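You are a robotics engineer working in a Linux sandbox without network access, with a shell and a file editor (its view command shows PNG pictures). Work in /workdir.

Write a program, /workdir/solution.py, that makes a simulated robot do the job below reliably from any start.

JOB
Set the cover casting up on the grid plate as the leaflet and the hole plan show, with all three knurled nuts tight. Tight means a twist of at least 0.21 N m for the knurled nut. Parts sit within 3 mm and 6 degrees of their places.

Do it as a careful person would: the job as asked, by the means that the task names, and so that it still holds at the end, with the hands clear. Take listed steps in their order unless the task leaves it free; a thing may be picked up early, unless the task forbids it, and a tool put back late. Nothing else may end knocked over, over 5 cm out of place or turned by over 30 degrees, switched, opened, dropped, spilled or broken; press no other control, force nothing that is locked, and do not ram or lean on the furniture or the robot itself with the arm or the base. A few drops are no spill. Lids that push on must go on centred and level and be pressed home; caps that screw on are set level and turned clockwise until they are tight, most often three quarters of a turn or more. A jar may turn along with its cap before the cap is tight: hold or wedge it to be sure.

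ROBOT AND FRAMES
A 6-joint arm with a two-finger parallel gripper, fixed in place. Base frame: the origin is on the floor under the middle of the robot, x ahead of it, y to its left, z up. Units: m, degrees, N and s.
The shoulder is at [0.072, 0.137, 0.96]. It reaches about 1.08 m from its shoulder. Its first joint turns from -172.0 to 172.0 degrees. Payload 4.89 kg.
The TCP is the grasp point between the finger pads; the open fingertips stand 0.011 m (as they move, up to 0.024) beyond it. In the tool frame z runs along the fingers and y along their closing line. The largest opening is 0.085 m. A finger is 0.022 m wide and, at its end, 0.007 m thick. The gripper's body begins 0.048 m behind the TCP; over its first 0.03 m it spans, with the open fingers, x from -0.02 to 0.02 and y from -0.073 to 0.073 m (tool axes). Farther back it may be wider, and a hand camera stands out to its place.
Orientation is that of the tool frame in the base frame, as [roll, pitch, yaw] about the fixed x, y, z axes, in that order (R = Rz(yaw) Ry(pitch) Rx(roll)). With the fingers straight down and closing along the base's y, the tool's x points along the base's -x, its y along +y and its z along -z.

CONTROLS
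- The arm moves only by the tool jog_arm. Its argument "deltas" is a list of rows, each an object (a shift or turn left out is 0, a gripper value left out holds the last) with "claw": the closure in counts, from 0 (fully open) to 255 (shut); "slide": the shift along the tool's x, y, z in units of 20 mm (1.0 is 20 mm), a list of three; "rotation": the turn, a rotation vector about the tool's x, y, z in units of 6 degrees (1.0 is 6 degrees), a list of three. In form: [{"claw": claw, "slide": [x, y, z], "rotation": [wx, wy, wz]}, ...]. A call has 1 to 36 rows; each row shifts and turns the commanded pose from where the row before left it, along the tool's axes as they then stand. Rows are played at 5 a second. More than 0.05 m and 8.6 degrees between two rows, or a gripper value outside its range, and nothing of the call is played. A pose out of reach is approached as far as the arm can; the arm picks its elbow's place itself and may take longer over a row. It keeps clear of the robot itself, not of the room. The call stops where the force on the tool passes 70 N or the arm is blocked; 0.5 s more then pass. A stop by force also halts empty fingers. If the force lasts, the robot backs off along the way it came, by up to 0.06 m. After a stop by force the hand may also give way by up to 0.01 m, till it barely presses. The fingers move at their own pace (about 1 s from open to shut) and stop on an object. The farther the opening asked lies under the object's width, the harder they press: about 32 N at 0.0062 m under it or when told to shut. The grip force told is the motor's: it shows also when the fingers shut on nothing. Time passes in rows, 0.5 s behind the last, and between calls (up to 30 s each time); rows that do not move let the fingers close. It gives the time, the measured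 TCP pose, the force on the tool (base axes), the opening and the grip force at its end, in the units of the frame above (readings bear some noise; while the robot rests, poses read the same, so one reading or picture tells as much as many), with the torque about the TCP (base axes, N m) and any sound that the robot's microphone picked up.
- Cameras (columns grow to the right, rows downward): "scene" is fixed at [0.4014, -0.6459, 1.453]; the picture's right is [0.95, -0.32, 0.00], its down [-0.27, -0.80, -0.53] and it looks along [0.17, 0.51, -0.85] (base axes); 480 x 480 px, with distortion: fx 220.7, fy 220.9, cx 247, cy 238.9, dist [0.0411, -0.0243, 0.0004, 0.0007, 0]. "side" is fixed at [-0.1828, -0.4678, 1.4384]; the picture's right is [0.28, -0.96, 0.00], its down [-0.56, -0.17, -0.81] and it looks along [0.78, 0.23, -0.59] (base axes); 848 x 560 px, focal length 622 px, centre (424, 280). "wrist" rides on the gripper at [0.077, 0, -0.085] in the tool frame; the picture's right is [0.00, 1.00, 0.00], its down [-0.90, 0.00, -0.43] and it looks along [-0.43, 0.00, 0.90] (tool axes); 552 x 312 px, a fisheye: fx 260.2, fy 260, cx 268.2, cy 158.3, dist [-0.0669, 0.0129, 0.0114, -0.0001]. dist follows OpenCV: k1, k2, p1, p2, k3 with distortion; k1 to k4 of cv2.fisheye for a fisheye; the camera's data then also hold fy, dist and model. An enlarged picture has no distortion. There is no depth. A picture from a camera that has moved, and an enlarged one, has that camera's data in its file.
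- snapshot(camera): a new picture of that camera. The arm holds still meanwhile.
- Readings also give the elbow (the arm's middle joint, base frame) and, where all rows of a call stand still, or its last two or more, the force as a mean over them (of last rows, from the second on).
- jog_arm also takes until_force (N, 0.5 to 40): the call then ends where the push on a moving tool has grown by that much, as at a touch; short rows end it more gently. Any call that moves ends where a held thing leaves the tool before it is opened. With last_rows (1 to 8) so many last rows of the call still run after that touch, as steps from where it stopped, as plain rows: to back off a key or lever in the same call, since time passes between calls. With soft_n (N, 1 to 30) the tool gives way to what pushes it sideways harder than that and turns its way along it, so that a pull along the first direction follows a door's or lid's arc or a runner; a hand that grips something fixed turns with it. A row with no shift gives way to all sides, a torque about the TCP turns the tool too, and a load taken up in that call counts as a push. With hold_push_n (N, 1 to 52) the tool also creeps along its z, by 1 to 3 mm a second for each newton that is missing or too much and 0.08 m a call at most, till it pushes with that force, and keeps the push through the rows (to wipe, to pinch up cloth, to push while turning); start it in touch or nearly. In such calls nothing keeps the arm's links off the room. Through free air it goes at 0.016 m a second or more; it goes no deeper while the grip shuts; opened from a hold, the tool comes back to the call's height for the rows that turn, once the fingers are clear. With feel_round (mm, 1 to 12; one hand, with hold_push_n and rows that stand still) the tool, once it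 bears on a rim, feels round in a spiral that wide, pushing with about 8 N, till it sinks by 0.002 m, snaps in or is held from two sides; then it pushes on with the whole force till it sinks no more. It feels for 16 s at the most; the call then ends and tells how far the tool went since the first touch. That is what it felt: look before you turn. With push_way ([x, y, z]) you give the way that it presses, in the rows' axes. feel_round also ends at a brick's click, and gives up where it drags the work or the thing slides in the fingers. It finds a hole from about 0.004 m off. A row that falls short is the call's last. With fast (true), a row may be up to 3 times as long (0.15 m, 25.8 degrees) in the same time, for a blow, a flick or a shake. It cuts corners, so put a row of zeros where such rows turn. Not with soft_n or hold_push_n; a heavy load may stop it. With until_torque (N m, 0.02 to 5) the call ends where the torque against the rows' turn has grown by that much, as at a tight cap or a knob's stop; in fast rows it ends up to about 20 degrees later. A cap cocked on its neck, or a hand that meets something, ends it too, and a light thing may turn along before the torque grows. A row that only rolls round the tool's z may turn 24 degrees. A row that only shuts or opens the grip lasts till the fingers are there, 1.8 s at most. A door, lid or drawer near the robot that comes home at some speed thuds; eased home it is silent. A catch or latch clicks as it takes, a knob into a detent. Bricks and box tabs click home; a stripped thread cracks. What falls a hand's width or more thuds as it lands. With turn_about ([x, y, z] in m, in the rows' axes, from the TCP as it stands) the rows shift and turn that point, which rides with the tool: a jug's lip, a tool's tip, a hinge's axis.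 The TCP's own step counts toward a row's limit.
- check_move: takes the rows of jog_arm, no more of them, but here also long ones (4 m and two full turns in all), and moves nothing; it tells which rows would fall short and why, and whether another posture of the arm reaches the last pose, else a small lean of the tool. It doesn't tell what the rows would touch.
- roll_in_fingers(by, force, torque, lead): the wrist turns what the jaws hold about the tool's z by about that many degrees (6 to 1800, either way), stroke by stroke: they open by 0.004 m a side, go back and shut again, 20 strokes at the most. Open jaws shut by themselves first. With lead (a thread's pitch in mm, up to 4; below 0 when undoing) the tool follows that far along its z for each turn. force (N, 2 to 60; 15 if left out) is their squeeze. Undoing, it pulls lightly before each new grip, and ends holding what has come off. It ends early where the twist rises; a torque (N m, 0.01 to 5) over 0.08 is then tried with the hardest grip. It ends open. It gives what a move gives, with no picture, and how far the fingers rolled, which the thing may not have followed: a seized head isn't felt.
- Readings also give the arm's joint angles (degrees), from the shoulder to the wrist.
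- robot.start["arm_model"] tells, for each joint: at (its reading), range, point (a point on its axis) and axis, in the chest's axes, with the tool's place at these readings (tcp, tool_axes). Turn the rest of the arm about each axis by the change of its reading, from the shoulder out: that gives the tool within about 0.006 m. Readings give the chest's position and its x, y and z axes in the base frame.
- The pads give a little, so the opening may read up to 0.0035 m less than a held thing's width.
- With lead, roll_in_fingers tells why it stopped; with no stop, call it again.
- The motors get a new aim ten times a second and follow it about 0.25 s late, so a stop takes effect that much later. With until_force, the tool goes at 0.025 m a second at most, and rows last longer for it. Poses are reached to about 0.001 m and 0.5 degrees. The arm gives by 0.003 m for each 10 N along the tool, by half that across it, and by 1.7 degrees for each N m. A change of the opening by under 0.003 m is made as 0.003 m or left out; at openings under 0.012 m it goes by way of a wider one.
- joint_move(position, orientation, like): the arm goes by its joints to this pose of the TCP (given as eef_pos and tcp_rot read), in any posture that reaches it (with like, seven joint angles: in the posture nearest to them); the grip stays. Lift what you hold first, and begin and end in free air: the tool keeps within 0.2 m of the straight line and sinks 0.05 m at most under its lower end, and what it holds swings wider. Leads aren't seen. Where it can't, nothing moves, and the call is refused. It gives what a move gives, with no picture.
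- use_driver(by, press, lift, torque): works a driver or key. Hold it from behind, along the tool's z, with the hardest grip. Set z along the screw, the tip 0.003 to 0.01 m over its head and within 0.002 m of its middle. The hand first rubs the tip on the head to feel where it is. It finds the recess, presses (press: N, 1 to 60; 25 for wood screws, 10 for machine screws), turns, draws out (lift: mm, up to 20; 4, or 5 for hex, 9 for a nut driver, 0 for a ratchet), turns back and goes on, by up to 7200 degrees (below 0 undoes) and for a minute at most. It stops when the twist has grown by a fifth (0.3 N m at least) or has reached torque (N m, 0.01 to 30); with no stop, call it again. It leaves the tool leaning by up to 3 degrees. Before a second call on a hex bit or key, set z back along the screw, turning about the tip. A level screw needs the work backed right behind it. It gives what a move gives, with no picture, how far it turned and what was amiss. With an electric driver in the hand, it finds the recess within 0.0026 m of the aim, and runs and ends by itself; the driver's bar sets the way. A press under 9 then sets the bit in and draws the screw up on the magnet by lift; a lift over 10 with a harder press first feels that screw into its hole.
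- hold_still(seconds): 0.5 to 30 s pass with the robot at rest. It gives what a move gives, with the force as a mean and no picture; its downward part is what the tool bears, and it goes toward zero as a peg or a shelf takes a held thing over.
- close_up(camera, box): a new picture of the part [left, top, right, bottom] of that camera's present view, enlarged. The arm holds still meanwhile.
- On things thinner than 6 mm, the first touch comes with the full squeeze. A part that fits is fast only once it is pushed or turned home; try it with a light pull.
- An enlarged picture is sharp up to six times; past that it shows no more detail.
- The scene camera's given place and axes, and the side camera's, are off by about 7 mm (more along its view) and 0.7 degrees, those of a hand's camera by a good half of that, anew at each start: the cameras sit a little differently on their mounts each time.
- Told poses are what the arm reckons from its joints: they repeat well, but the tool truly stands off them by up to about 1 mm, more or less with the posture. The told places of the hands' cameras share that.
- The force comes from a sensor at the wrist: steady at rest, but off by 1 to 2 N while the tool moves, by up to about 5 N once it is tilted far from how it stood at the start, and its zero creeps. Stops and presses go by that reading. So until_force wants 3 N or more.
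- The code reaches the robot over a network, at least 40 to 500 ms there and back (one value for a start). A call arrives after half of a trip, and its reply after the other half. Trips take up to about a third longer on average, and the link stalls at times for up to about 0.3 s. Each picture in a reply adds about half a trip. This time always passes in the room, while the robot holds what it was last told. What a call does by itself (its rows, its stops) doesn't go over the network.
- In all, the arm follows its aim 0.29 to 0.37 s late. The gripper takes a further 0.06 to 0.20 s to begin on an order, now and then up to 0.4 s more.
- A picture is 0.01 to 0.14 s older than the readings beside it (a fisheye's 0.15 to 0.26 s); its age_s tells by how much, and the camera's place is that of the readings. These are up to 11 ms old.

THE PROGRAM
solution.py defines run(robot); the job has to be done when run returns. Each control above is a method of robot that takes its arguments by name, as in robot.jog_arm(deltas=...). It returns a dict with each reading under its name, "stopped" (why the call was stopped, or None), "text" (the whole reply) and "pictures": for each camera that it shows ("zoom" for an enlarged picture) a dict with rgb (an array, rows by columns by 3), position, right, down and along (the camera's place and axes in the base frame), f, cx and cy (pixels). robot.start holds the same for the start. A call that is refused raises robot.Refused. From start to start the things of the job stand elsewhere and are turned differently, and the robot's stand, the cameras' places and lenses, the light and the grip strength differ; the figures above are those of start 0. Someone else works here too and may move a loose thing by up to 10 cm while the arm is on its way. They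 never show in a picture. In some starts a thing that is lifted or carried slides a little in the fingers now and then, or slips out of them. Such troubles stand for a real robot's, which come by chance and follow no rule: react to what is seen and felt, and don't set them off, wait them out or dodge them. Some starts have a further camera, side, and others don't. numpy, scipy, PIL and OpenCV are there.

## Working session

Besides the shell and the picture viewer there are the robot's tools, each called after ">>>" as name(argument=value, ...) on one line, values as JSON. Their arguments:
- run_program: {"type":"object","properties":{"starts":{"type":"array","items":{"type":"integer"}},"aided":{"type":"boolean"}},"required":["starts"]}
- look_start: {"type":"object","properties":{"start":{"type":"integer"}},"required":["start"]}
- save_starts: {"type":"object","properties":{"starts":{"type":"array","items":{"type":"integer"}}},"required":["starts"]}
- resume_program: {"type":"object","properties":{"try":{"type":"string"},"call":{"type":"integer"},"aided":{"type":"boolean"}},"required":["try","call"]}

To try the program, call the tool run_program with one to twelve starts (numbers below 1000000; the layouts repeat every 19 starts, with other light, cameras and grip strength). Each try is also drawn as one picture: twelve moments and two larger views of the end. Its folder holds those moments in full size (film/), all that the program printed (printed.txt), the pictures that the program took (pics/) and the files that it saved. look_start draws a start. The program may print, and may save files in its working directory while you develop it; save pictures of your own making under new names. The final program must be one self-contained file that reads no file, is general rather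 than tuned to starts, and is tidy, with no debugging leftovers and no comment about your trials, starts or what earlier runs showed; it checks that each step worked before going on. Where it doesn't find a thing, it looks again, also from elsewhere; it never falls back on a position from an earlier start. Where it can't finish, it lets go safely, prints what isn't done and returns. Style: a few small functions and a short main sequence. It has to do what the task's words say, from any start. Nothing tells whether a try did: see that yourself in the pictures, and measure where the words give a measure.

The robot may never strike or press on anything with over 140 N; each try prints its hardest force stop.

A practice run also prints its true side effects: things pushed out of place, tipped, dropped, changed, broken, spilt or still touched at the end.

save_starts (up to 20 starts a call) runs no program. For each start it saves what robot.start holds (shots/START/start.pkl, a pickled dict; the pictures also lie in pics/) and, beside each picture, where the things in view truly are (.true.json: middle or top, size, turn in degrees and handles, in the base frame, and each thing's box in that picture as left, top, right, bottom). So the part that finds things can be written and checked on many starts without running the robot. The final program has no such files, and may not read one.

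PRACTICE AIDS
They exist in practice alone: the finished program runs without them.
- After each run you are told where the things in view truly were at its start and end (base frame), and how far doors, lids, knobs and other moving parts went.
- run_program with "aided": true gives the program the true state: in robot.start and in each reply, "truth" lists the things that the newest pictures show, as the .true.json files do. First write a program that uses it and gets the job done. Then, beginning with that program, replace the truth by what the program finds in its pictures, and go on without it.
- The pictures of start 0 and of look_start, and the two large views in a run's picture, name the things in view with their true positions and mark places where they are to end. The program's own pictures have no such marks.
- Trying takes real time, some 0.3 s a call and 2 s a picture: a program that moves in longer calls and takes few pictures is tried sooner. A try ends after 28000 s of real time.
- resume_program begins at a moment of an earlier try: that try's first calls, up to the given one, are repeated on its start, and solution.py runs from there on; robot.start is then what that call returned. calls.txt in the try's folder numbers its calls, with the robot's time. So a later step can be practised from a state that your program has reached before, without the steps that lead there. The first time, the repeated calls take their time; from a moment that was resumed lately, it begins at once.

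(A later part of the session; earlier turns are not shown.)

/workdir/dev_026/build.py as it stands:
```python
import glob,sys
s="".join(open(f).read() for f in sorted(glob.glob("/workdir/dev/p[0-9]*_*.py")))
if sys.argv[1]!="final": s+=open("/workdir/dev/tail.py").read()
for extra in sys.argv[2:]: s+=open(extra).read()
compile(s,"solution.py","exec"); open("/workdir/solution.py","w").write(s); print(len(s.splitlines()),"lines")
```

```bash
cd /workdir/dev; cat p7_bench.py p9_job.py
```

```text
# ---------------------------------------------------------------- what stands on the bench

FURNITURE = {"sheet": 1, "plan": 1, "rack": 1, "holder": 1}
PARTS = {"casting": 1, "washer": 3, "clamp": 3, "nut": 3, "heel": 3, "dowel": 2, "ball": 1, "button": 3}
COUNTS = {**FURNITURE, **PARTS}
SEARCHES = (*FURNITURE, "casting", "washer", "clamp", "nut dowel", "heel", "ball", "button")
CARDS = ("sheet", "plan")
PEGS = ("button", "dowel", "heel", "ball")
ROUND = PEGS + ("washer", "nut")
BROAD = ("plate", "rack", "casting", "clamp")
MARGIN = 0.8 * MM   # the least room that the fingers usually get

# The ways up in which a part may rest. Tipped, a round part lies on its side and a clamp stands on its heel.
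UPRIGHT, TIPPED, ON_HEAD, ON_LEFT, ON_RIGHT = range(5)
STANCES = [np.eye(4), turn(y=-90), turn(y=180), turn(x=-90), turn(x=90)]


def stance_of(kind, pose):
    x, y, z = pose[2, :3]
    up = (np.hypot(x, y), 0, z) if kind in ROUND else (x, y, z)
    return np.argmax([attitude[2, :3] @ up for attitude in STANCES])


def righted(kind, stance):
    """The stance into which a part has to be turned next, or None if it can be set in its place from this one."""
    if stance == UPRIGHT or (stance == TIPPED and kind in PEGS):
        return None
    return UPRIGHT if stance == TIPPED else TIPPED


@dataclass(eq=False)
class Thing:
    kind: str
    pose: np.ndarray
    loose: bool = False

    @property
    def shape(self):
        return SHAPES[self.kind]

    @property
    def middle(self):
        return apply(self.pose, self.shape.middle)

    @property
    def stance(self):
        return stance_of(self.kind, self.pose)

    @property
    def upset(self):
        return righted(self.kind, self.stance) is not None

    @property
    def solids(self):
        return [apply(self.pose, piece) for piece in self.shape.solids]

    @property
    def skin(self):
        return apply(self.pose, self.shape.skin)

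    def depth_of(self, points):
        """How deep the deepest of the points lies inside this thing; below 0 if all are outside."""
        local = apply(inverse(self.pose), points[np.linalg.norm(points - self.middle, axis=1) < self.shape.radius])
        return max(-(local @ faces[:, :3].T + faces[:, 3]).max(1).min(initial=1) for faces in self.shape.faces)


def rest_attitudes(kind):
    """The ways in which a thing may lie on a level face, as far as they differ in outline."""
    if kind in ROUND:
        on_head = [STANCES[ON_HEAD]] * (kind in ("button", "nut"))
        return [STANCES[UPRIGHT], *on_head] + [turn(z=yaw) @ STANCES[TIPPED] for yaw in range(0, 360, 20)]
    yaws = range(-40, 41, 5) if kind in CARDS else range(0, 90 if kind == "casting" else 180, 10)
    stances = (UPRIGHT, ON_LEFT, TIPPED) if kind == "clamp" else (UPRIGHT,)
    return [turn(z=yaw) @ STANCES[stance] for stance, yaw in product(stances, yaws)]


def resting(kind, attitude, point, floor):
    """The pose of a thing of that attitude that rests on that floor with its middle over the point."""
    shape = SHAPES[kind]
    lowest = apply(attitude, shape.corners)[:, 2].min()
    return shift(*(point - apply(attitude, shape.middle))[:2], floor - lowest) @ attitude


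def has_room(thing, others):
    return all(other.depth_of(thing.skin) < 3 * MM for other in others)


def propped(kind, pose, others):
    """The pose of a long part with one end raised as far as the things under it require."""
    shape = SHAPES[kind]
    hinge = np.cross(pose[:3, np.ptp(shape.corners, axis=0).argmax()], UP)
    middle, floor = apply(pose, shape.middle), apply(pose, shape.corners)[:, 2].min()
    inclines = sorted(range(-40, 41, 5), key=abs) if kind in PEGS + ("clamp",) and hinge @ hinge > 0.5 else []
    poses = (resting(kind, turn(*hinge * incline) @ pose, middle, floor) for incline in inclines)
    return next((pose for pose in poses if has_room(Thing(kind, pose), others)), pose)


def refit(kind, pose, views):
    """Fits a resting thing to the views, leaving it only the freedom that it has."""
    if kind in CARDS:
        return fit(SHAPES[kind], pose, views, (20, 20, 0.1, 0.1, 0.1, 5), 12 * MM)
    if (kind in ROUND and stance_of(kind, pose) == TIPPED) or angle(abs(pose[2, :3]), abs(pose[2, :3]).round()) > 3:
        return fit(SHAPES[kind], pose, views, (5, 5, 1.5 if len(views) > 1 else 0.3, 3, 3, 10))
    return fit(SHAPES[kind], pose, views, (5, 5, 0.3, 0.1, 0.1, 0.1 if kind in ROUND else 8))


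def fit_held(kind, pose, view, pitches):
    """Fits a part in the fingers: as it was thought to sit, unless it is seen much better slid down or pitched."""
    shape, pads = SHAPES[kind], view.hand @ shift(z=0.01)
    slack = (1.2, 1, 1, 0.5, 1.2, 0.1 if kind in ROUND else 1, 0.3, 0.3, 0.6)
    guesses = [pose] + [raised(pose, -drop * MM) for drop in (3, 6, 9)]
    guesses += [pads @ turn(y=pitch) @ inverse(pads) @ pose for pitch in pitches]
    fits = [fit(shape, guess, [view], slack, axes=view.hand) for guess in guesses]
    moves = [(apply(found, shape.middle) - apply(guess, shape.middle)) @ view.hand[:3, [0, 2]] / MM
             for guess, (found, _) in zip(guesses, fits)]
    merits = [quality - 0.02 * move @ move - 0.08 * (guess is not pose)
              for guess, (_, quality), move in zip(guesses, fits, moves)]
    return fits[np.argmax(merits)]


def right_way_round(kind, pose, views, may_be_over):
    """Fits a thing that was matched by its outline; the holes and the nose tell which way round it lies."""
    middle = shift(*SHAPES[kind].middle)
    ways = {"casting": UP * [[90], [180], [270]], "clamp": 180 * np.eye(3)}.get(kind, [])
    doubt = {ON_HEAD: 0.03 if may_be_over else 1} if kind == "clamp" else {}
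    poses = [pose] + [pose @ middle @ turn(*way) @ inverse(middle) for way in ways]
    fits = [refit(kind, pose, views) for pose in poses if pose[2, 0] > -0.8]
    return max(fits, key=lambda result: result[1] - doubt.get(stance_of(kind, result[0]), 0))


class Bench:
    """The things that have been found, and the search for the others."""

    def __init__(self, plate, eye):
        self.plate, self.height, self.eye = plate, plate[2, 3] - PLATE_HEIGHT, eye
        self.things = [Thing("plate", plate)]
        self.failures = []   # tool poses at which something went wrong
        self.lost = None     # the kind of part that may have fallen
        self.margin = MARGIN
        self.top = self.grid = None

    def note_screens(self):
        self.eye.screens = [thing for thing in self.things if not thing.loose and thing.kind in BROAD]

    def supports(self, point):
        """The heights of the faces that may carry a thing at this point."""
        plate, *others = (thing.skin for thing in self.things if not thing.loose and thing.kind not in CARDS)
        skins = [plate[plate[:, 2] < self.plate[2, 3] + MM], *others]
        return {skin[np.linalg.norm((skin - point)[:, :2], axis=1) < 6 * MM, 2].max(initial=self.height)
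                for skin in skins} | {self.height}

    def besides(self, thing):
        return [other for other in self.things if other is not thing]

    def unexplained(self, view, colour):
        """How much each pixel has that colour, though no known thing accounts for it."""
        known = [thing for thing in self.things if thing.shape.colour == colour or thing.kind in CARDS]
        return view.colours[colour] * (1 - view.cover([solid for thing in known for solid in thing.solids]))

    def mosaic(self, views, images, height):
        """The images laid over each other on a plane at that height over the bench, and its points."""
        grid = level_grid(raised(self.plate, height - PLATE_HEIGHT), 2 * MM, 320, 150)
        total, seen = 0, 0
        for view, image in zip(views, images):
            pixels = view.project(grid)
            total, seen = total + sample(image * view.clear, pixels), seen + sample(view.clear, pixels)
        return total / np.maximum(seen, 1), grid

    def find_top(self, views):
        """Marks the bench's top, as far as the views show its wood."""
        wood, self.grid = self.mosaic(views, [view.colours["wood"] for view in views], 0)
        points = cv2.findNonZero(cv2.erode(np.uint8(wood > 0.6), np.ones((9, 9))))
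        self.top = cv2.fillConvexPoly(np.zeros(wood.shape, np.uint8), cv2.convexHull(points), 1)

    def is_over_top(self, point):
        return np.linalg.norm((self.grid[self.top > 0] - point)[:, :2], axis=1).min() < 2 * MM

    def seeds(self, kind, views, images):
        """Places on the bench where the images show a patch that may be such a thing."""
        if kind in CARDS:
            return apply(self.plate, [(x, 0.28, 0) for x in (-0.3, -0.1, 0.1, 0.3)])
        likeness, grid = self.mosaic(views, images, 15 * MM)
        width = np.ptp(SHAPES[kind].corners, axis=0)[:2].min() / (2 * MM)
        likeness = cv2.GaussianBlur(likeness * self.top, None, width / 3.5)
        window = np.ones((int(SHAPES[kind].radius / (3 * MM)) | 1,) * 2)
        peaks = (likeness == cv2.dilate(likeness, window)) & (likeness > 0.2)
        return grid[peaks][np.argsort(-likeness[peaks])[:12]]

    def candidates(self, kind, seed, views, images):
        """The likeliest ways in which such a thing may lie near the seed, each with the quality of its fit."""
        shape = SHAPES[kind]
        cell = np.clip(shape.radius / 18, 2 * MM, 10 * MM)
        span = {"sheet": 10, "plan": 10, "clamp": 14, "holder": 14}.get(kind, 5)
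        floors = self.supports(seed) if kind in PARTS else [self.height]
        matches = [match(shape, resting(kind, self.plate @ attitude, seed, floor), views, images, cell, span)
                   for attitude, floor in product(rest_attitudes(kind), floors)]
        matches.sort(key=lambda result: -result[0])
        likely = [pose for score, pose in matches if score > max(0.2, 0.5 * matches[0][0])]
        by_stance = [[pose for pose in likely if stance_of(kind, pose) == stance] for stance in range(len(STANCES))]
        others = [thing for thing in self.things if thing.kind != kind]
        fits = [right_way_round(kind, propped(kind, pose, others), views, kind == self.lost and len(views) > 1)
                for poses in by_stance for pose in poses[:2]]
        return [(Thing(kind, pose, kind in PARTS), quality) for pose, quality in fits]

    def missing(self, kinds):
        return [kind for kind in kinds if sum(thing.kind == kind for thing in self.things) < COUNTS[kind]]

    def merit(self, thing, quality, views, images):
        """How likely a candidate is, by its fit and by the colour that it would account for."""
        if thing.kind not in CARDS and not (has_room(thing, self.things) and self.is_over_top(thing.middle)):
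            return 0
        cell = np.clip(thing.shape.radius / 25, 1.5 * MM, 10 * MM)
        likeness, _ = match(thing.shape, thing.pose, views, images, cell, 0)
        return quality * likeness * (0.85 if thing.upset else 1)

    def find(self, kinds, views):
        """Adds the missing things of some kinds of one colour, the likeliest first."""
        found = None
        while self.missing(kinds):
            images = [self.unexplained(view, SHAPES[kinds[0]].colour) for view in views]
            found = found or [pair for kind in self.missing(kinds) for seed in self.seeds(kind, views, images)
                              for pair in self.candidates(kind, seed, views, images)]
            merits = [self.merit(*pair, views, images) if pair[0].kind in self.missing(kinds) else 0 for pair in found]
            if max(merits, default=0) < 0.15:
                return
            self.things.append(found[np.argmax(merits)][0])

    def take_stock(self, views, lost=None):
        """Finds the loose parts anew, and any fixed thing that is still unknown."""
        self.things, self.lost = [thing for thing in self.things if not thing.loose], lost
        self.find_top(views)
        for kinds in SEARCHES:
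            self.note_screens()
            self.find(kinds.split(), views)

    def recognise(self, thing, view):
        """Fits a thing anew to a close view; tells whether it lies as was thought. Fails if it is not there."""
        pose, quality = refit(thing.kind, thing.pose, [view])
        rivals = self.candidates(thing.kind, thing.middle, [view], [view.colours[thing.shape.colour]])
        rivals = [(rival.pose, merit) for rival, merit in rivals
                  if merit > quality + 0.1 and has_room(rival, self.besides(thing))]
        pose, quality = max(rivals + [(pose, quality)], key=lambda result: result[1])
        if quality < 0.45:
            raise Trouble(f"the {thing.kind} is not where it was")
        thing.pose, thought = pose, thing.pose
        return not rivals and alike(pose, thought, 6 * MM, 10)

    def loose(self):
        return [thing for thing in self.things if thing.loose]

    def wanted(self, kind):
        """The loose parts of a kind; while any lie on the plate, only those."""
        parts = [thing for thing in self.loose() if thing.kind == kind]
        return [thing for thing in parts if thing.skin[:, 2].min() > self.plate[2, 3] - 2 * MM] or parts

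    def open_spots(self, thing, stance):
        """Poses of that stance for a thing on the roomiest parts of the bench."""
        inland = cv2.distanceTransform(np.pad(self.top, 1), cv2.DIST_L2, 5)[1:-1:5, 1:-1:5].ravel() * 2 * MM
        points = self.grid[::5, ::5].reshape(-1, 3)
        others = np.vstack([other.skin for other in self.besides(thing)])
        room = np.minimum(cKDTree(others[:, :2]).query(points[:, :2])[0], inland - 0.01)
        worth = np.minimum(room, thing.shape.radius + 0.04) - 0.03 * np.linalg.norm(points - self.plate[:3, 3], axis=1)
        yaws = (90, 270, 60, 120, 240, 300, 180, 0, 30, 150, 210, 330)
        for _ in range(4):
            best = worth.argmax()
            if room[best] > thing.shape.radius + 0.005:
                for yaw in [0] if thing.kind in ROUND and stance != TIPPED else yaws:
                    yield resting(thing.kind, self.plate @ turn(z=yaw) @ STANCES[stance], points[best], self.height)
            worth[np.linalg.norm(points - points[best], axis=1) < 0.1] = -1

    def plate_seen(self, view):
        """The plate's pose as this view has it, from the holes that nothing hides."""
        hidden = view.cover([solid for thing in self.things[1:] for solid in thing.solids], 3)
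        whole = SHAPES["plate"]
        holes = [hole for hole in whole.holes if not sample(hidden, view.project(apply(self.plate, hole))).any()]
        return fit(replace(whole, holes=holes), self.plate, [view], (2, 2, 0.2, 0.02, 0.02, 0.1), 3 * MM)


# ---------------------------------------------------------------- the job

# The set-up sheet's steps: the part, its hole, and its height (mm) and turn on the plate.
STEPS = ([("button", name, -12, 0) for name in ("C1", "E1", "D3")]
         + [("dowel", name, -12, 0) for name in ("C3", "E2")]
         + [("heel", name, -12, 0) for name in ("A1", "G1", "D5")]
         + [("casting", "D2", 20, 0)]
         + [("clamp", name, 30, yaw) for name, yaw in zip(STUDS, (0, 180, -90))]
         + [("washer", name, 42, 0) for name in STUDS]
         + [("nut", name, 49, 0) for name in STUDS]
         + [("ball", "G5", -12, 0)])
# How far above its seat a part first meets its hole, pin or stud.
ENTRY = {"casting": 15 * MM, "clamp": 28 * MM, "washer": 16 * MM, "nut": 9 * MM, **dict.fromkeys(PEGS, 12 * MM)}
NUT_TORQUE = 0.35   # N m, well over the 0.21 asked for
NUT_LEAD = 1.25     # mm
NUT_RUN = 2160      # degrees from the stud's end to the washer
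ATTEMPTS = 8


class Job:
    """Looking, fetching and setting down."""

    def __init__(self, robot):
        self.arm = Arm(robot)
        self.eye = Eye(self.arm)
        self.bench = None
        self.held = self.in_hand = None   # the thing in the fingers, and its pose in the tool's frame
        self.off_centre = []              # how far along the closing line the camera saw held things

    # ---- looking

    def get_bearings(self, attempt):
        """Finds the plate, the camera's true seat and everything on the bench."""
        plate, close = find_plate(self.arm, self.eye), []
        for yaw, lean in ((80, 0), (0, 20), (-80, 0)):
            attitude = fingers_down(heading(plate[:3, 1]) + yaw * 0.85 ** attempt) @ turn(y=lean)
            self.arm.move(self.arm.within_reach(self.eye.aimed(plate[:3, 3], 0.26, attitude)))
            close.append(self.eye.shoot(plate[:3, 3], 0.13))
        set_white(self.eye, close[1], plate)
        self.bench = Bench(solve_mount(self.eye, plate, close), self.eye)
        wide = self.overview(attempt)
        self.bench = Bench(solve_mount(self.eye, self.bench.plate, close + wide[1:-1]), self.eye)
        self.bench.take_stock(wide)
        for further in (1, 2):
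            if self.bench.missing(COUNTS):
                wide += self.overview(attempt + further)
                self.bench.take_stock(wide)

    def overview(self, attempt):
        """Pictures of the whole bench from a row of places high above it; each attempt has its own row."""
        plate, views = self.bench.plate, []
        way = np.sign(apply(inverse(plate), self.arm.pose[:3, 3])[0]) or 1
        for x in way * np.linspace(0.42, -0.42, 5 + attempt % 2):
            pose = plate @ shift(x, (-0.013, -0.013, 0.047, -0.06)[attempt % 4], 0.29) @ fingers_down(90)
            self.travel(self.arm.within_reach(pose), 0.085)
            views.append(self.eye.shoot(apply(plate, [x, -0.03, 0]), 0.27))
        return views

    def look_at(self, thing):
        return self.eye.shoot(thing.middle, thing.shape.radius + 0.035)

    def is_home(self, thing, side=None):
        """Looks whether a part sits at its place: from where the hand is, or from that side of it."""
        if side is not None:
            attitude = fingers_down(heading(self.bench.plate[:3, 1]) + side)
            self.travel(self.arm.within_reach(self.eye.aimed(thing.middle, 0.24, attitude)))
        pose, quality = refit(thing.kind, thing.pose, [self.look_at(thing)])
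        return quality > 0.45 and alike(pose, thing.pose, 2.2 * MM, 4)

    # ---- moving

    def travel(self, goal, opening=None):
        """Goes up, across clear of the studs and the cards, and down to the goal."""
        plate, room = self.bench.plate, Room(self.arm, self.bench, without=self.held)
        load = apply(self.in_hand, self.held.shape.corners) if self.held else [[0, 0, 0.025]]
        for lift, draw in ((0.075, 0.0), (0.075, 0.07), (0.13, 0.12), (0.22, 0.15)):
            ends = [raised(pose, max(plate[2, 3] + lift - apply(pose, load)[:, 2].min(), 0))
                    for pose in (self.arm.pose, goal)]
            drawn = [shift(*-np.clip(apply(inverse(plate), pose[:3, 3])[1] + 0.05, 0, draw) * plate[:3, 1]) @ pose
                     for pose in ends]
            way = [self.arm.within_reach(pose) for pose in (ends[0], *(drawn if draw else []), ends[1])]
            if all(room.clearance(pose, max(opening or 0, self.arm.opening)) > 0.5 * MM
                   and room.tree.query(apply(pose, load))[0].min() > 5 * MM for pose in self.arm.path(way, 0.02)[1:]):
                self.arm.move(*way, stride=0.025 if self.held else 0.045, opening=opening)
                if not alike(self.arm.pose, goal, 5 * MM, 2):
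                    self.arm.move(goal)
                return
        raise Trouble("no clear way was found")

    def pick(self, plan):
        """Looks at the part from just above it; takes it if it lies as was thought, and tells whether it did."""
        thing, grip = plan.thing, plan.grip
        approach = inverse(thing.pose) @ plan.take @ shift(y=-np.median(self.off_centre or [0]))
        try:
            self.travel(raised(plan.take, 0.07), grip.width + PLAY)
            if not self.bench.recognise(thing, self.look_at(thing)):
                return False
            self.close_on(thing.pose @ approach, grip.width)
        except Trouble:
            self.bench.failures.append(plan.take)
            raise
        self.held, self.in_hand = thing, inverse(grip.pose)
        return True

    def close_on(self, take, width):
        """Feels down to a part, grips it and lifts it a little; sets it back if it begins to slip."""
        self.arm.move(raised(take, 0.045))
        if not self.arm.feel_to(take, 5, stride=4 * MM):
            self.arm.set_opening(0)
        if not self.arm.grips(width):
            raise Trouble("the fingers did not get round it")
        if self.arm.jog(self.arm.rows([raised(self.arm.pose, 0.03)], 0.01) + PAUSE) or not self.arm.grips(width):
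            if self.arm.gripping:
                self.arm.feel_to(take, 4, stride=4 * MM)
            raise Trouble("it slipped from the fingers")

    def see_load(self, pushed):
        """Finds how the part now sits in the fingers, where a push may have pitched it; gives the picture."""
        hand = self.arm.pose
        view = self.eye.shoot(apply(hand @ self.in_hand, [0, 0, 0]), self.held.shape.radius + 0.04)
        pose, quality = fit_held(self.held.kind, hand @ self.in_hand, view, (-14, -7, 7, 14) if pushed else ())
        if quality < 0.4 or not self.arm.gripping:
            raise Trouble(f"the {self.held.kind} is not in the fingers as it was")
        self.held.pose, self.in_hand = pose, inverse(hand) @ pose
        return view

    def line_up(self, plan, again):
        """Holds the part over its place and sees how both truly stand; gives the tool's pose with the part home."""
        kind, gripped = self.held.kind, inverse(plan.grip.pose)
        self.travel(raised(plan.put, ENTRY[kind] + (0.022 if kind in PEGS else 0.014)))
        plate, _ = self.bench.plate_seen(self.see_load(again))
        self.off_centre.append(apply(self.in_hand - gripped, self.held.shape.middle)[1])
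        return plate @ inverse(self.bench.plate) @ plan.put @ gripped @ inverse(self.in_hand)

    def seat(self, home, entry):
        """Lowers the part home, feeling round for the hole if it lands on a rim; tells whether it got there."""
        self.arm.move(raised(home, entry + 4 * MM))
        self.arm.feel_to(raised(home, -2.5 * MM), 8)
        if self.arm.pose[2, 3] - home[2, 3] > 0.4 * entry and self.arm.gripping:
            self.arm.jog([{"slide": [0, 0, 0]}] * 5, hold_push_n=10, feel_round=4, push_way=self.arm.down)
        return self.arm.pose[2, 3] - home[2, 3] < 0.4 * entry

    def screw_down(self, home, entry):
        """Sets a nut on its stud and tightens it; tells whether that worked."""
        if np.linalg.norm(self.in_hand[:2, 3]) > 3.5 * MM or angle(self.in_hand[:3, 2], -UP) > 4:
            raise Trouble("the nut has slid in the fingers")
        self.arm.move(raised(home, entry + 4 * MM))
        self.arm.feel_to(home, 4, stride=1 * MM)
        return self.arm.gripping and self.tighten()

    def tighten(self):
        """Turns a nut from its stud's end until it is tight; turns it back if it binds early."""
        rolled, stopped = self.arm.roll(2 * NUT_RUN, force=20, torque=NUT_TORQUE, lead=NUT_LEAD)
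        if "torque asked" in stopped and rolled > 0.75 * NUT_RUN:
            return True
        self.arm.roll(-rolled - 720, force=30, lead=-NUT_LEAD)
        return False

    def let_go(self, width, rise=0.05):
        self.arm.set_opening(max(width + PLAY, self.arm.opening))
        self.held = None
        self.arm.move(raised(self.arm.pose, rise), stride=0.015)

    def put_down(self, tool):
        """Lowers the held part until the bench bears it."""
        self.travel(raised(tool, 0.02))
        self.arm.feel_to(raised(tool, -4 * MM), 4)
        self.held.pose = tool @ self.in_hand
        self.let_go(self.arm.opening + 2 * MM, rise=0.075)

    def put_home(self, plan):
        """Sets the held part in its place, lets go and checks that it sits there."""
        thing = self.held
        bring_home = self.screw_down if thing.kind == "nut" else self.seat
        for attempt in range(3):
            if bring_home(self.line_up(plan, attempt > 0), ENTRY[thing.kind]):
                break
            if not self.arm.gripping:
                raise Trouble(f"the {thing.kind} left the fingers")
        else:
            self.bench.failures.append(plan.put)
            raise Trouble(f"the {thing.kind} does not go home")
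        self.let_go(plan.grip.width)
        thing.pose = plan.put @ inverse(plan.grip.pose)
        if not any(self.is_home(thing, side) for side in (None, -50, 50)):
            raise Trouble(f"the {thing.kind} does not sit in its place")
        thing.loose = False
        self.bench.note_screens()

    def free_hand(self):
        """Lays down whatever the hand holds, on an open spot if it has been carried."""
        if self.held and self.arm.gripping:
            self.arm.move(raised(self.arm.pose, 0.035), stride=0.01)
            room, grip = Room(self.arm, self.bench, without=self.held), Grip(inverse(self.in_hand), self.arm.opening, 0)
            spots = self.bench.open_spots(self.held, self.held.stance)
            tools = (room.best_spin(self.held.kind, spot, grip)[1] for spot in spots)
            tool = next((tool for tool in tools if tool is not None), None)
            if tool is not None:
                self.put_down(tool)
        if self.arm.gripping:
            self.let_go(self.arm.opening)
        self.held = None

    def drag_free(self, kind):
        """Slides a part of that kind to where it can be gripped, by pressing on its top; tells whether one could be."""
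        for thing in self.bench.wanted(kind):
            plan = plan_drag(self.arm, self.bench, thing)
            if plan:
                press, slide = plan
                approach = inverse(thing.pose) @ press
                self.travel(raised(press, 0.07), 0.02)
                if self.bench.recognise(thing, self.look_at(thing)):
                    self.arm.move(raised(thing.pose @ approach, 0.03), opening=0)
                    self.arm.feel_to(raised(thing.pose @ approach, -4 * MM), 3)
                    rows = self.arm.rows([slide @ self.arm.pose], 3 * MM) + PAUSE
                    self.arm.jog(rows, hold_push_n=5, push_way=self.arm.down)
                    self.arm.move(raised(self.arm.pose, 0.075), stride=0.015)
                    thing.pose = slide @ thing.pose
                return True
        return False

    def fetch(self, kind, goal):
        """Picks up the handiest part of a kind, first moving it or its neighbours if no grip would serve."""
        self.bench.margin = MARGIN
        for _ in range(8):
            parts = self.bench.wanted(kind)
            if not parts:
                raise Trouble(f"no {kind} was found")
            plans = (plan_move(self.arm, self.bench, thing, goal, upright_grips(kind)) for thing in parts)
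            direct = min(filter(None, plans), key=lambda plan: plan.cost, default=None)
            plan = direct or next(filter(None, ways_round(self.arm, self.bench, kind, goal)), None)
            if plan and self.pick(plan):
                if direct:
                    return plan
                self.put_down(plan.put)
            elif not plan and not self.drag_free(kind):
                self.bench.margin /= 4
        raise Trouble(f"the {kind} could not be brought to hand")

    def has_dropped_home(self, thing, side):
        """Looks whether a lost part has dropped into its place; a nut caught on its stud is tightened there."""
        if thing.kind != "nut":
            return self.is_home(thing, side)
        caught, grip = raised(thing.pose, NUT_RUN / 360 * NUT_LEAD * MM), upright_grips("nut")[0]
        if not self.is_home(Thing("nut", caught), side):
            return False
        take = caught @ turn(z=90) @ grip.pose
        self.travel(raised(take, 0.045), grip.width + PLAY)
        if self.arm.feel_to(take, 5, stride=4 * MM) or not self.tighten():
            raise Trouble("the nut on the stud could not be tightened")
        self.let_go(grip.width)
        return True

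    def in_place(self, kind, name, height, yaw):
        """A part as it is to sit on the plate."""
        place = np.multiply([*grid_place(name).values(), height], MM)
        return Thing(kind, self.bench.plate @ shift(*place) @ turn(z=yaw))

    def install(self, placed, attempt):
        """Does one step of the sheet; a further attempt begins with a free hand and a new look round."""
        if attempt:
            self.free_hand()
            if placed not in self.bench.things and self.has_dropped_home(placed, side=30 * (-1) ** attempt):
                self.bench.things.append(placed)
            self.bench.take_stock(self.overview(attempt), lost=placed.kind)
        if placed not in self.bench.things:
            self.put_home(self.fetch(placed.kind, placed.pose))


def persist(what, step):
    """Tries a step until it works, telling it the number of each attempt."""
    for attempt in range(ATTEMPTS):
        try:
            return step(attempt)
        except Exception as trouble:
            print(f"{what}: {trouble}")
    raise Trouble(f"{what} did not work out")


def run(robot):
    job, to_do = Job(robot), list(STEPS)
    try:
        persist("looking round", job.get_bearings)
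        for step in STEPS:
            persist("{} at {}".format(*step), partial(job.install, job.in_place(*step)))
            to_do.remove(step)
        print("The casting is set up and its three nuts are tight.")
    except Trouble as trouble:
        print(f"Stopped: {trouble}. Not done:", ", ".join("{} at {}".format(*step) for step in to_do))
    with suppress(Exception):
        job.free_hand()
        job.arm.move(job.arm.within_reach(raised(job.arm.pose, 0.12)))
```

```bash
cd /workdir/dev; python3 build.py final; cat p1_geometry.py p2_shapes.py p3_arm.py
```

```text
1516 lines
"""Sets the cover casting up on the grid plate, as the set-up sheet and the hole plan show.

Everything is found with the wrist camera, by fitting the parts' known shapes to its pictures.
Poses are 4x4 matrices in the base frame; lengths are in metres and angles in degrees.
"""
from contextlib import suppress
from dataclasses import dataclass, field, replace
from functools import cache, cached_property, partial
from itertools import islice, product

import cv2
import numpy as np
from scipy.spatial import ConvexHull, cKDTree
from scipy.spatial.transform import Rotation

MM = 0.001
UP = np.array([0.0, 0.0, 1.0])


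class Trouble(Exception):
    """A step did not work out."""


# ---------------------------------------------------------------- poses

def frame(rotation=np.eye(3), position=(0, 0, 0)):
    pose = np.eye(4)
    pose[:3, :3], pose[:3, 3] = rotation, position
    return pose


def shift(x=0.0, y=0.0, z=0.0):
    return frame(position=(x, y, z))


def turn(x=0.0, y=0.0, z=0.0):
    return frame(Rotation.from_rotvec([x, y, z], degrees=True).as_matrix())


def nudge(step):
    """The pose of a small step: three shifts in mm and a rotation vector in degrees."""
    return frame(cv2.Rodrigues(np.radians(step[3:6]))[0], np.multiply(step[:3], MM))


def inverse(pose):
    return frame(pose[:3, :3].T, -pose[:3, :3].T @ pose[:3, 3])


def apply(pose, points):
    return np.asarray(points) @ pose[:3, :3].T + pose[:3, 3]


def raised(pose, height):
    return shift(z=height) @ pose


def unit(vectors):
    return vectors / (np.linalg.norm(vectors, axis=-1, keepdims=True) + 1e-12)


def rotation_vector(pose):
    return Rotation.from_matrix(pose[:3, :3]).as_rotvec(degrees=True)


def heading(vector):
    return np.degrees(np.arctan2(vector[1], vector[0]))


def angle(a, b):
    return np.degrees(np.arccos(np.clip(unit(np.asarray(a)) @ unit(np.asarray(b)), -1, 1)))


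def wrapped(degrees):
    return (degrees + 180) % 360 - 180


def alike(a, b, distance, degrees):
    return np.linalg.norm((a - b)[:3, 3]) < distance and np.linalg.norm(rotation_vector(inverse(a) @ b)) < degrees


def fingers_down(yaw):
    """The tool pointing down, with its camera looking out along the given heading."""
    return turn(z=yaw) @ turn(y=180)


# ---------------------------------------------------------------- shapes (given in mm)

def ring(radius, z, x=0, y=0):
    steps = np.radians(np.arange(0, 360, 10))
    return np.column_stack([x + radius * np.cos(steps), y + radius * np.sin(steps), np.full(36, z)]) * MM


def lathe(*profile, x=0, y=0):
    """A convex turned piece, from (height, radius) pairs."""
    return np.vstack([ring(radius, z, x, y) for z, radius in profile])


def block(xs, ys, zs):
    return np.array(list(product(xs, ys, zs))) * MM


@dataclass
class Shape:
    """What a thing looks like and the room it takes, as convex pieces."""
    colour: str
    pieces: list                                 # of that colour
    blinds: list = field(default_factory=list)   # of other looks, hiding some of the outline
    bulk: list = field(default_factory=list)     # only in the way
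    holes: list = field(default_factory=list)    # rims of dark holes and of flat faces;
    rims: list = field(default_factory=list)     # each shows from the side on which it runs anticlockwise
    shiny: bool = False                          # its sides mirror the bench, so that only its top shows

    @cached_property
    def solids(self):
        return [piece for piece in self.pieces + self.blinds + self.bulk if np.ptp(piece, axis=0).min() > 0]

    @cached_property
    def corners(self):
        return np.vstack(self.solids)

    @cached_property
    def middle(self):
        return (self.corners.min(0) + self.corners.max(0)) / 2

    @cached_property
    def radius(self):
        return np.linalg.norm(self.corners - self.middle, axis=1).max()

    @cached_property
    def core(self):
        """A box just inside the first piece."""
        return np.array([[self.solids[0].min(0) + MM, self.solids[0].max(0) - MM]])

    @cached_property
    def faces(self):
        return [ConvexHull(piece).equations for piece in self.solids]

    @cached_property
    def skin(self):
        """Points all over the surface, for clearance checks."""
        clouds = []
        for piece in self.solids:
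            cell = np.clip(np.ptp(piece, axis=0).max() / 50, 2.5 * MM, 8 * MM)
            for a, b, c in piece[ConvexHull(piece).simplices]:
                shares = np.linspace(0, 1, int(np.linalg.norm([b - a, c - a, c - b], axis=1).max() / cell * 1.5) + 2)
                s, t = (grid.reshape(-1, 1) for grid in np.meshgrid(shares, shares))
                points = a + s * (1 - t) * (b - a) + s * t * (c - a)
                clouds.append((np.round(points / cell), points))
        cells, points = (np.vstack(column) for column in zip(*clouds))
        outermost = np.argsort(-np.linalg.norm(points - self.middle, axis=1))
        return points[outermost][np.unique(cells[outermost], axis=0, return_index=True)[1]]


PITCH = 40
PLATE_HEIGHT = 22 * MM
STUDS = ("B1", "F1", "D4")
HOLES = [column + row for column in "ABCDEFG" for row in "12345" if column + row not in STUDS]


def grid_place(name):
    """Where a hole of the plan lies on the plate, in mm."""
    return dict(x=(ord(name[0]) - ord("D")) * PITCH, y=(int(name[1]) - 3) * PITCH)


def card(width):
    """A card that leans back over its foot."""
    face, foot = (np.vstack([block((-width / 2, width / 2), (y,), (z,)) for y, z in ((0, 0), end)])
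                  for end in ((150, 260), (190, 0)))
    return Shape("pale", [np.vstack([face, face + [0, MM, 0]]), foot], bulk=[np.vstack([face, foot])])


def rounded_square(half, corner, *heights):
    centres = product((corner - half, half - corner), repeat=2)
    return np.vstack([ring(corner, z, x, y) for x, y in centres for z in heights])


SPIGOT = lathe((0, 4.6), (1.5, 5.5), (12, 5.5))
BALL = lathe(*[(45 - 8 * np.cos(a), 8 * np.sin(a)) for a in np.radians(np.arange(10, 180, 20))])
RIB = np.vstack([block((19,), (-2, 2), (10, 25)), block((42,), (-2, 2), (10,))])
SHAPES = {
    "plate": Shape("pale", [], holes=[ring(6, 0, **grid_place(name)) for name in HOLES],
                   bulk=[block((-145, 145), (-105, 105), (-22, 0))]
                   + [block((145 * side, 166 * side), (-11, 11), (-22, -17)) for side in (-1, 1)]
                   + [lathe((-17, 5), (-14, 5), x=156 * side) for side in (-1, 1)]
                   + [lathe((0, 7.5), (6, 7.5), **grid_place(name)) for name in STUDS]
                   + [lathe((0, 4), (58, 4), **grid_place(name)) for name in STUDS]),
    "sheet": card(420),
    "plan": card(300),
    "rack": Shape("pale", [block((-80, 80), (-85, 85), (18,))], bulk=[block((-80, 80), (-85, 85), (0, 18))]),
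    "holder": Shape("navy", [block((-70, 70), (-22, 22), (0, 3)), block((-68, 68), (-7, 7), (3, 12))]),
    "casting": Shape("pale", [rounded_square(53, 9, 10)],
                     bulk=[rounded_square(53, 9, 0, 10), lathe((10, 20), (32, 20))]
                     + [apply(turn(z=yaw), RIB) for yaw in (45, 180, 270)],
                     holes=[ring(5.8, 10, -40, 40), ring(5.8, 10, 40, 0), ring(13, 32)]),
    "washer": Shape("pale", [lathe((0, 11.7), (7, 11.7))], rims=[ring(11.3, 7), ring(5.25, 7)], shiny=True),
    "clamp": Shape("dark", [np.vstack([block((-51, 26), (-11, 11), (0, 12)), block((47,), (-11, 11), (0, 5))])],
                   holes=[ring(4.8, 12), ring(4.6, 12, x=-40), ring(4.8, 0)[::-1], ring(4.6, 0, x=-40)[::-1]]),
    "nut": Shape("brass", [lathe((0, 9), (5, 9)), lathe((5, 14.4), (18, 14.4))],
                 holes=[ring(4.3, 18)], rims=[ring(4.3, 0)[::-1], ring(9, 0)[::-1]]),
    "button": Shape("dark", [SPIGOT, lathe((12, 9.5), (12.5, 10), (31, 10), (32, 9))],
                    rims=[ring(9, 32), ring(4.6, 0)[::-1], ring(9.5, 12)[::-1]]),
    "dowel": Shape("brass", [SPIGOT, lathe((12, 8.5), (12.5, 9), (27.5, 9), (28, 8.5)),
                             lathe((28, 5), (41, 5), (47, 2.3))]),
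    "heel": Shape("blue", [SPIGOT, lathe((12, 8.5), (12.5, 9), (41.5, 9), (42, 8.5)),
                           lathe((42, 3.5), (45.5, 3.5), (48, 2))]),
    "ball": Shape("red", [SPIGOT, lathe((12, 8.5), (12.5, 9), (26, 9), (29.5, 3.5)), lathe((29, 3.5), (38, 3.5))],
                  blinds=[BALL]),
}


def tip_depth(opening):
    """How far the fingertips stand beyond the TCP."""
    return np.sqrt(0.057 ** 2 - (opening / 2 - 0.005) ** 2) - 0.0328


def hand_boxes(opening):
    """The hand as boxes [low corner, high corner] in the tool frame; the camera comes last."""
    half, tip = opening / 2 / MM, tip_depth(opening) / MM
    finger = [((-11, half, tip - 38), (11, half + 7.5, tip)),
              ((-8, half, tip - 38), (8, half + 13.5, tip - 4)),
              ((-14, half, tip - 55), (14, half + 32, tip - 37)),
              ((-20, half * 0.6, -92), (20, max(half + 32, 66), tip - 50))]
    mirrored = [((x0, -y1, z0), (x1, -y0, z1)) for (x0, y0, z0), (x1, y1, z1) in finger]
    body = [((-20, -42, -92), (20, 42, -48)), ((-38, -38, -200), (38, 38, -88)),
            ((-57, -16, -122), (-30, 16, -78)), ((30, -14, -125), (99, 14, -78))]
    return np.array(finger + mirrored + body) * MM


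# ---------------------------------------------------------------- the arm

PAUSE = [{"slide": [0, 0, 0]}] * 2


class Arm:
    """Straight moves to absolute poses, and what the arm can reach."""

    def __init__(self, robot):
        self.robot, self.reading = robot, robot.start
        model = robot.start["arm_model"]
        points = np.array(model["point"]) + robot.start["chest position"]
        across = np.array(model["axis"][1])
        self.shoulder = points[0]
        self.side_step = (points[5] - points[0]) @ across
        self.links = [np.linalg.norm(np.cross(points[b] - points[a], across)) for a, b in ((1, 3), (3, 4))]
        self.wrist_link = np.linalg.norm(np.cross(points[6] - points[5], model["axis"][6]))
        self.hand_length = (np.array(model["tcp"]) - model["point"][5]) @ np.array(model["axis"][6])

    @property
    def pose(self):
        rotation = Rotation.from_euler("xyz", self.reading["tcp_rot"], degrees=True)
        return frame(rotation.as_matrix(), self.reading["eef_pos"])

    @property
    def down(self):
        """Straight down, in the tool's axes."""
        return (-self.pose[2, :3]).tolist()

    @property
    def opening(self):
        return self.reading["gripper_width"]

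    @property
    def gripping(self):
        return self.reading["grip_force"] > 5 and self.opening > 3 * MM

    def grips(self, width):
        return self.gripping and -4.5 * MM < self.opening - width < 2 * MM

    def posture(self, pose):
        """The base and tool joint angles and the places of the wrist's joints; None out of reach."""
        outer = pose[:3, 3] - self.hand_length * pose[:3, 2]
        radius = np.linalg.norm((outer - self.shoulder)[:2])
        if radius < 2 * self.side_step:
            return None
        base = heading(outer - self.shoulder) - np.degrees(np.arcsin(self.side_step / radius))
        ahead, across = turn(z=base)[:3, :2].T
        link = np.cross(pose[:3, 2], across)
        if np.linalg.norm(link) < 0.4:
            return None
        link = unit(link)
        inner = outer - self.wrist_link * link
        span = inner - self.shoulder - self.side_step * across
        roll = heading([-link @ pose[:3, 0], link @ pose[:3, 1]])
        if span @ ahead < 0.24 or np.linalg.norm(span) > sum(self.links) - 0.015:
            return None
        return base, roll, np.array([outer, inner, inner - self.side_step * across])

    def reaches(self, pose):
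        posture = self.posture(pose)
        return posture is not None and abs(posture[1]) < 165

    def within_reach(self, pose):
        """The pose, drawn toward the arm's working range if it lies outside."""
        for _ in range(40):
            if self.posture(pose) is None:
                out = (pose[:3, 3] - self.shoulder)[:2]
                pose = shift(*unit(out) * np.sign(0.6 - np.linalg.norm(out)) * 0.01) @ pose
        return pose

    def lean_and_yaw(self, pose):
        """Splits a pose into its lean from upright and a yaw that the tool's joint can follow."""
        lean = unit(np.cross(-UP, pose[:3, 2])) * angle(-UP, pose[:3, 2])
        yaw = heading(-(turn(*-lean) @ pose)[:3, 0])
        bearing = heading(pose[:3, 3] - self.shoulder)
        base, roll = (self.posture(pose) or (bearing - 12, wrapped(bearing - 12 - yaw)))[:2]
        return np.r_[lean, base - roll + wrapped(yaw - base + roll)]

    def path(self, poses, stride=0.045):
        """The poses, with as many between them as the rows of a move need."""
        path = [poses[0]]
        for start, goal in zip(poses, poses[1:]):
            way, a, b = (goal - start)[:3, 3], self.lean_and_yaw(start), self.lean_and_yaw(goal)
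            swing = np.linalg.norm(b[:3] - a[:3]) + abs(b[3] - a[3])
            count = int(max(np.linalg.norm(way) / stride, swing / 8)) + 1
            for share in np.arange(1, count + 1) / count:
                mix = a + share * (b - a)
                path.append(shift(*start[:3, 3] + share * way) @ turn(*mix[:3]) @ fingers_down(mix[3]))
        return path

    def rows(self, poses, stride):
        path = self.path([self.pose, *poses], stride)
        steps = [inverse(a) @ b for a, b in zip(path, path[1:])]
        return [{"slide": (step[:3, 3] / 0.02).tolist(), "rotation": (rotation_vector(step) / 6).tolist()}
                for step in steps]

    def jog(self, rows, **options):
        """Plays the rows, and tells why they were stopped, if they were."""
        for first in range(0, len(rows), 36):
            self.reading = self.robot.jog_arm(deltas=rows[first:first + 36], **options)
            if self.reading["stopped"]:
                return self.reading["stopped"]
        return None

    def move(self, *poses, stride=0.045, opening=None):
        """Moves through free air by way of the poses, and comes to rest at the last."""
        rows = self.rows(poses, stride) + PAUSE
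        if opening is not None:
            rows[0]["claw"] = claw_counts(opening)
        stopped = self.jog(rows)
        if stopped or not alike(self.pose, poses[-1], 0.015, 4):
            raise Trouble(stopped or "a move fell short")

    def feel_to(self, pose, force, stride=1.5 * MM):
        """Moves slowly toward the pose; tells whether a touch ended the move."""
        return self.jog(self.rows([pose], stride) + PAUSE, until_force=force) is not None

    def roll(self, degrees, **options):
        """Turns what the fingers are round by up to that much; gives how far it went and why it stopped."""
        rolled, stopped = 0, ""
        while not stopped and rolled < abs(degrees) - 30:
            by = float(np.sign(degrees) * min(abs(degrees) - rolled, 1800))
            self.reading = self.robot.roll_in_fingers(by=by, **options)
            rolled, stopped = rolled + max(abs(self.reading["fingers rolled"]), 90), self.reading["stopped"] or ""
        return rolled, stopped

    def set_opening(self, opening):
        self.jog([{"claw": claw_counts(opening)}])


def claw_counts(opening):
    return int(np.interp(opening, [0, 0.0103, 0.0423, 0.0644, 0.085], [255, 224, 128, 64, 0]))
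```

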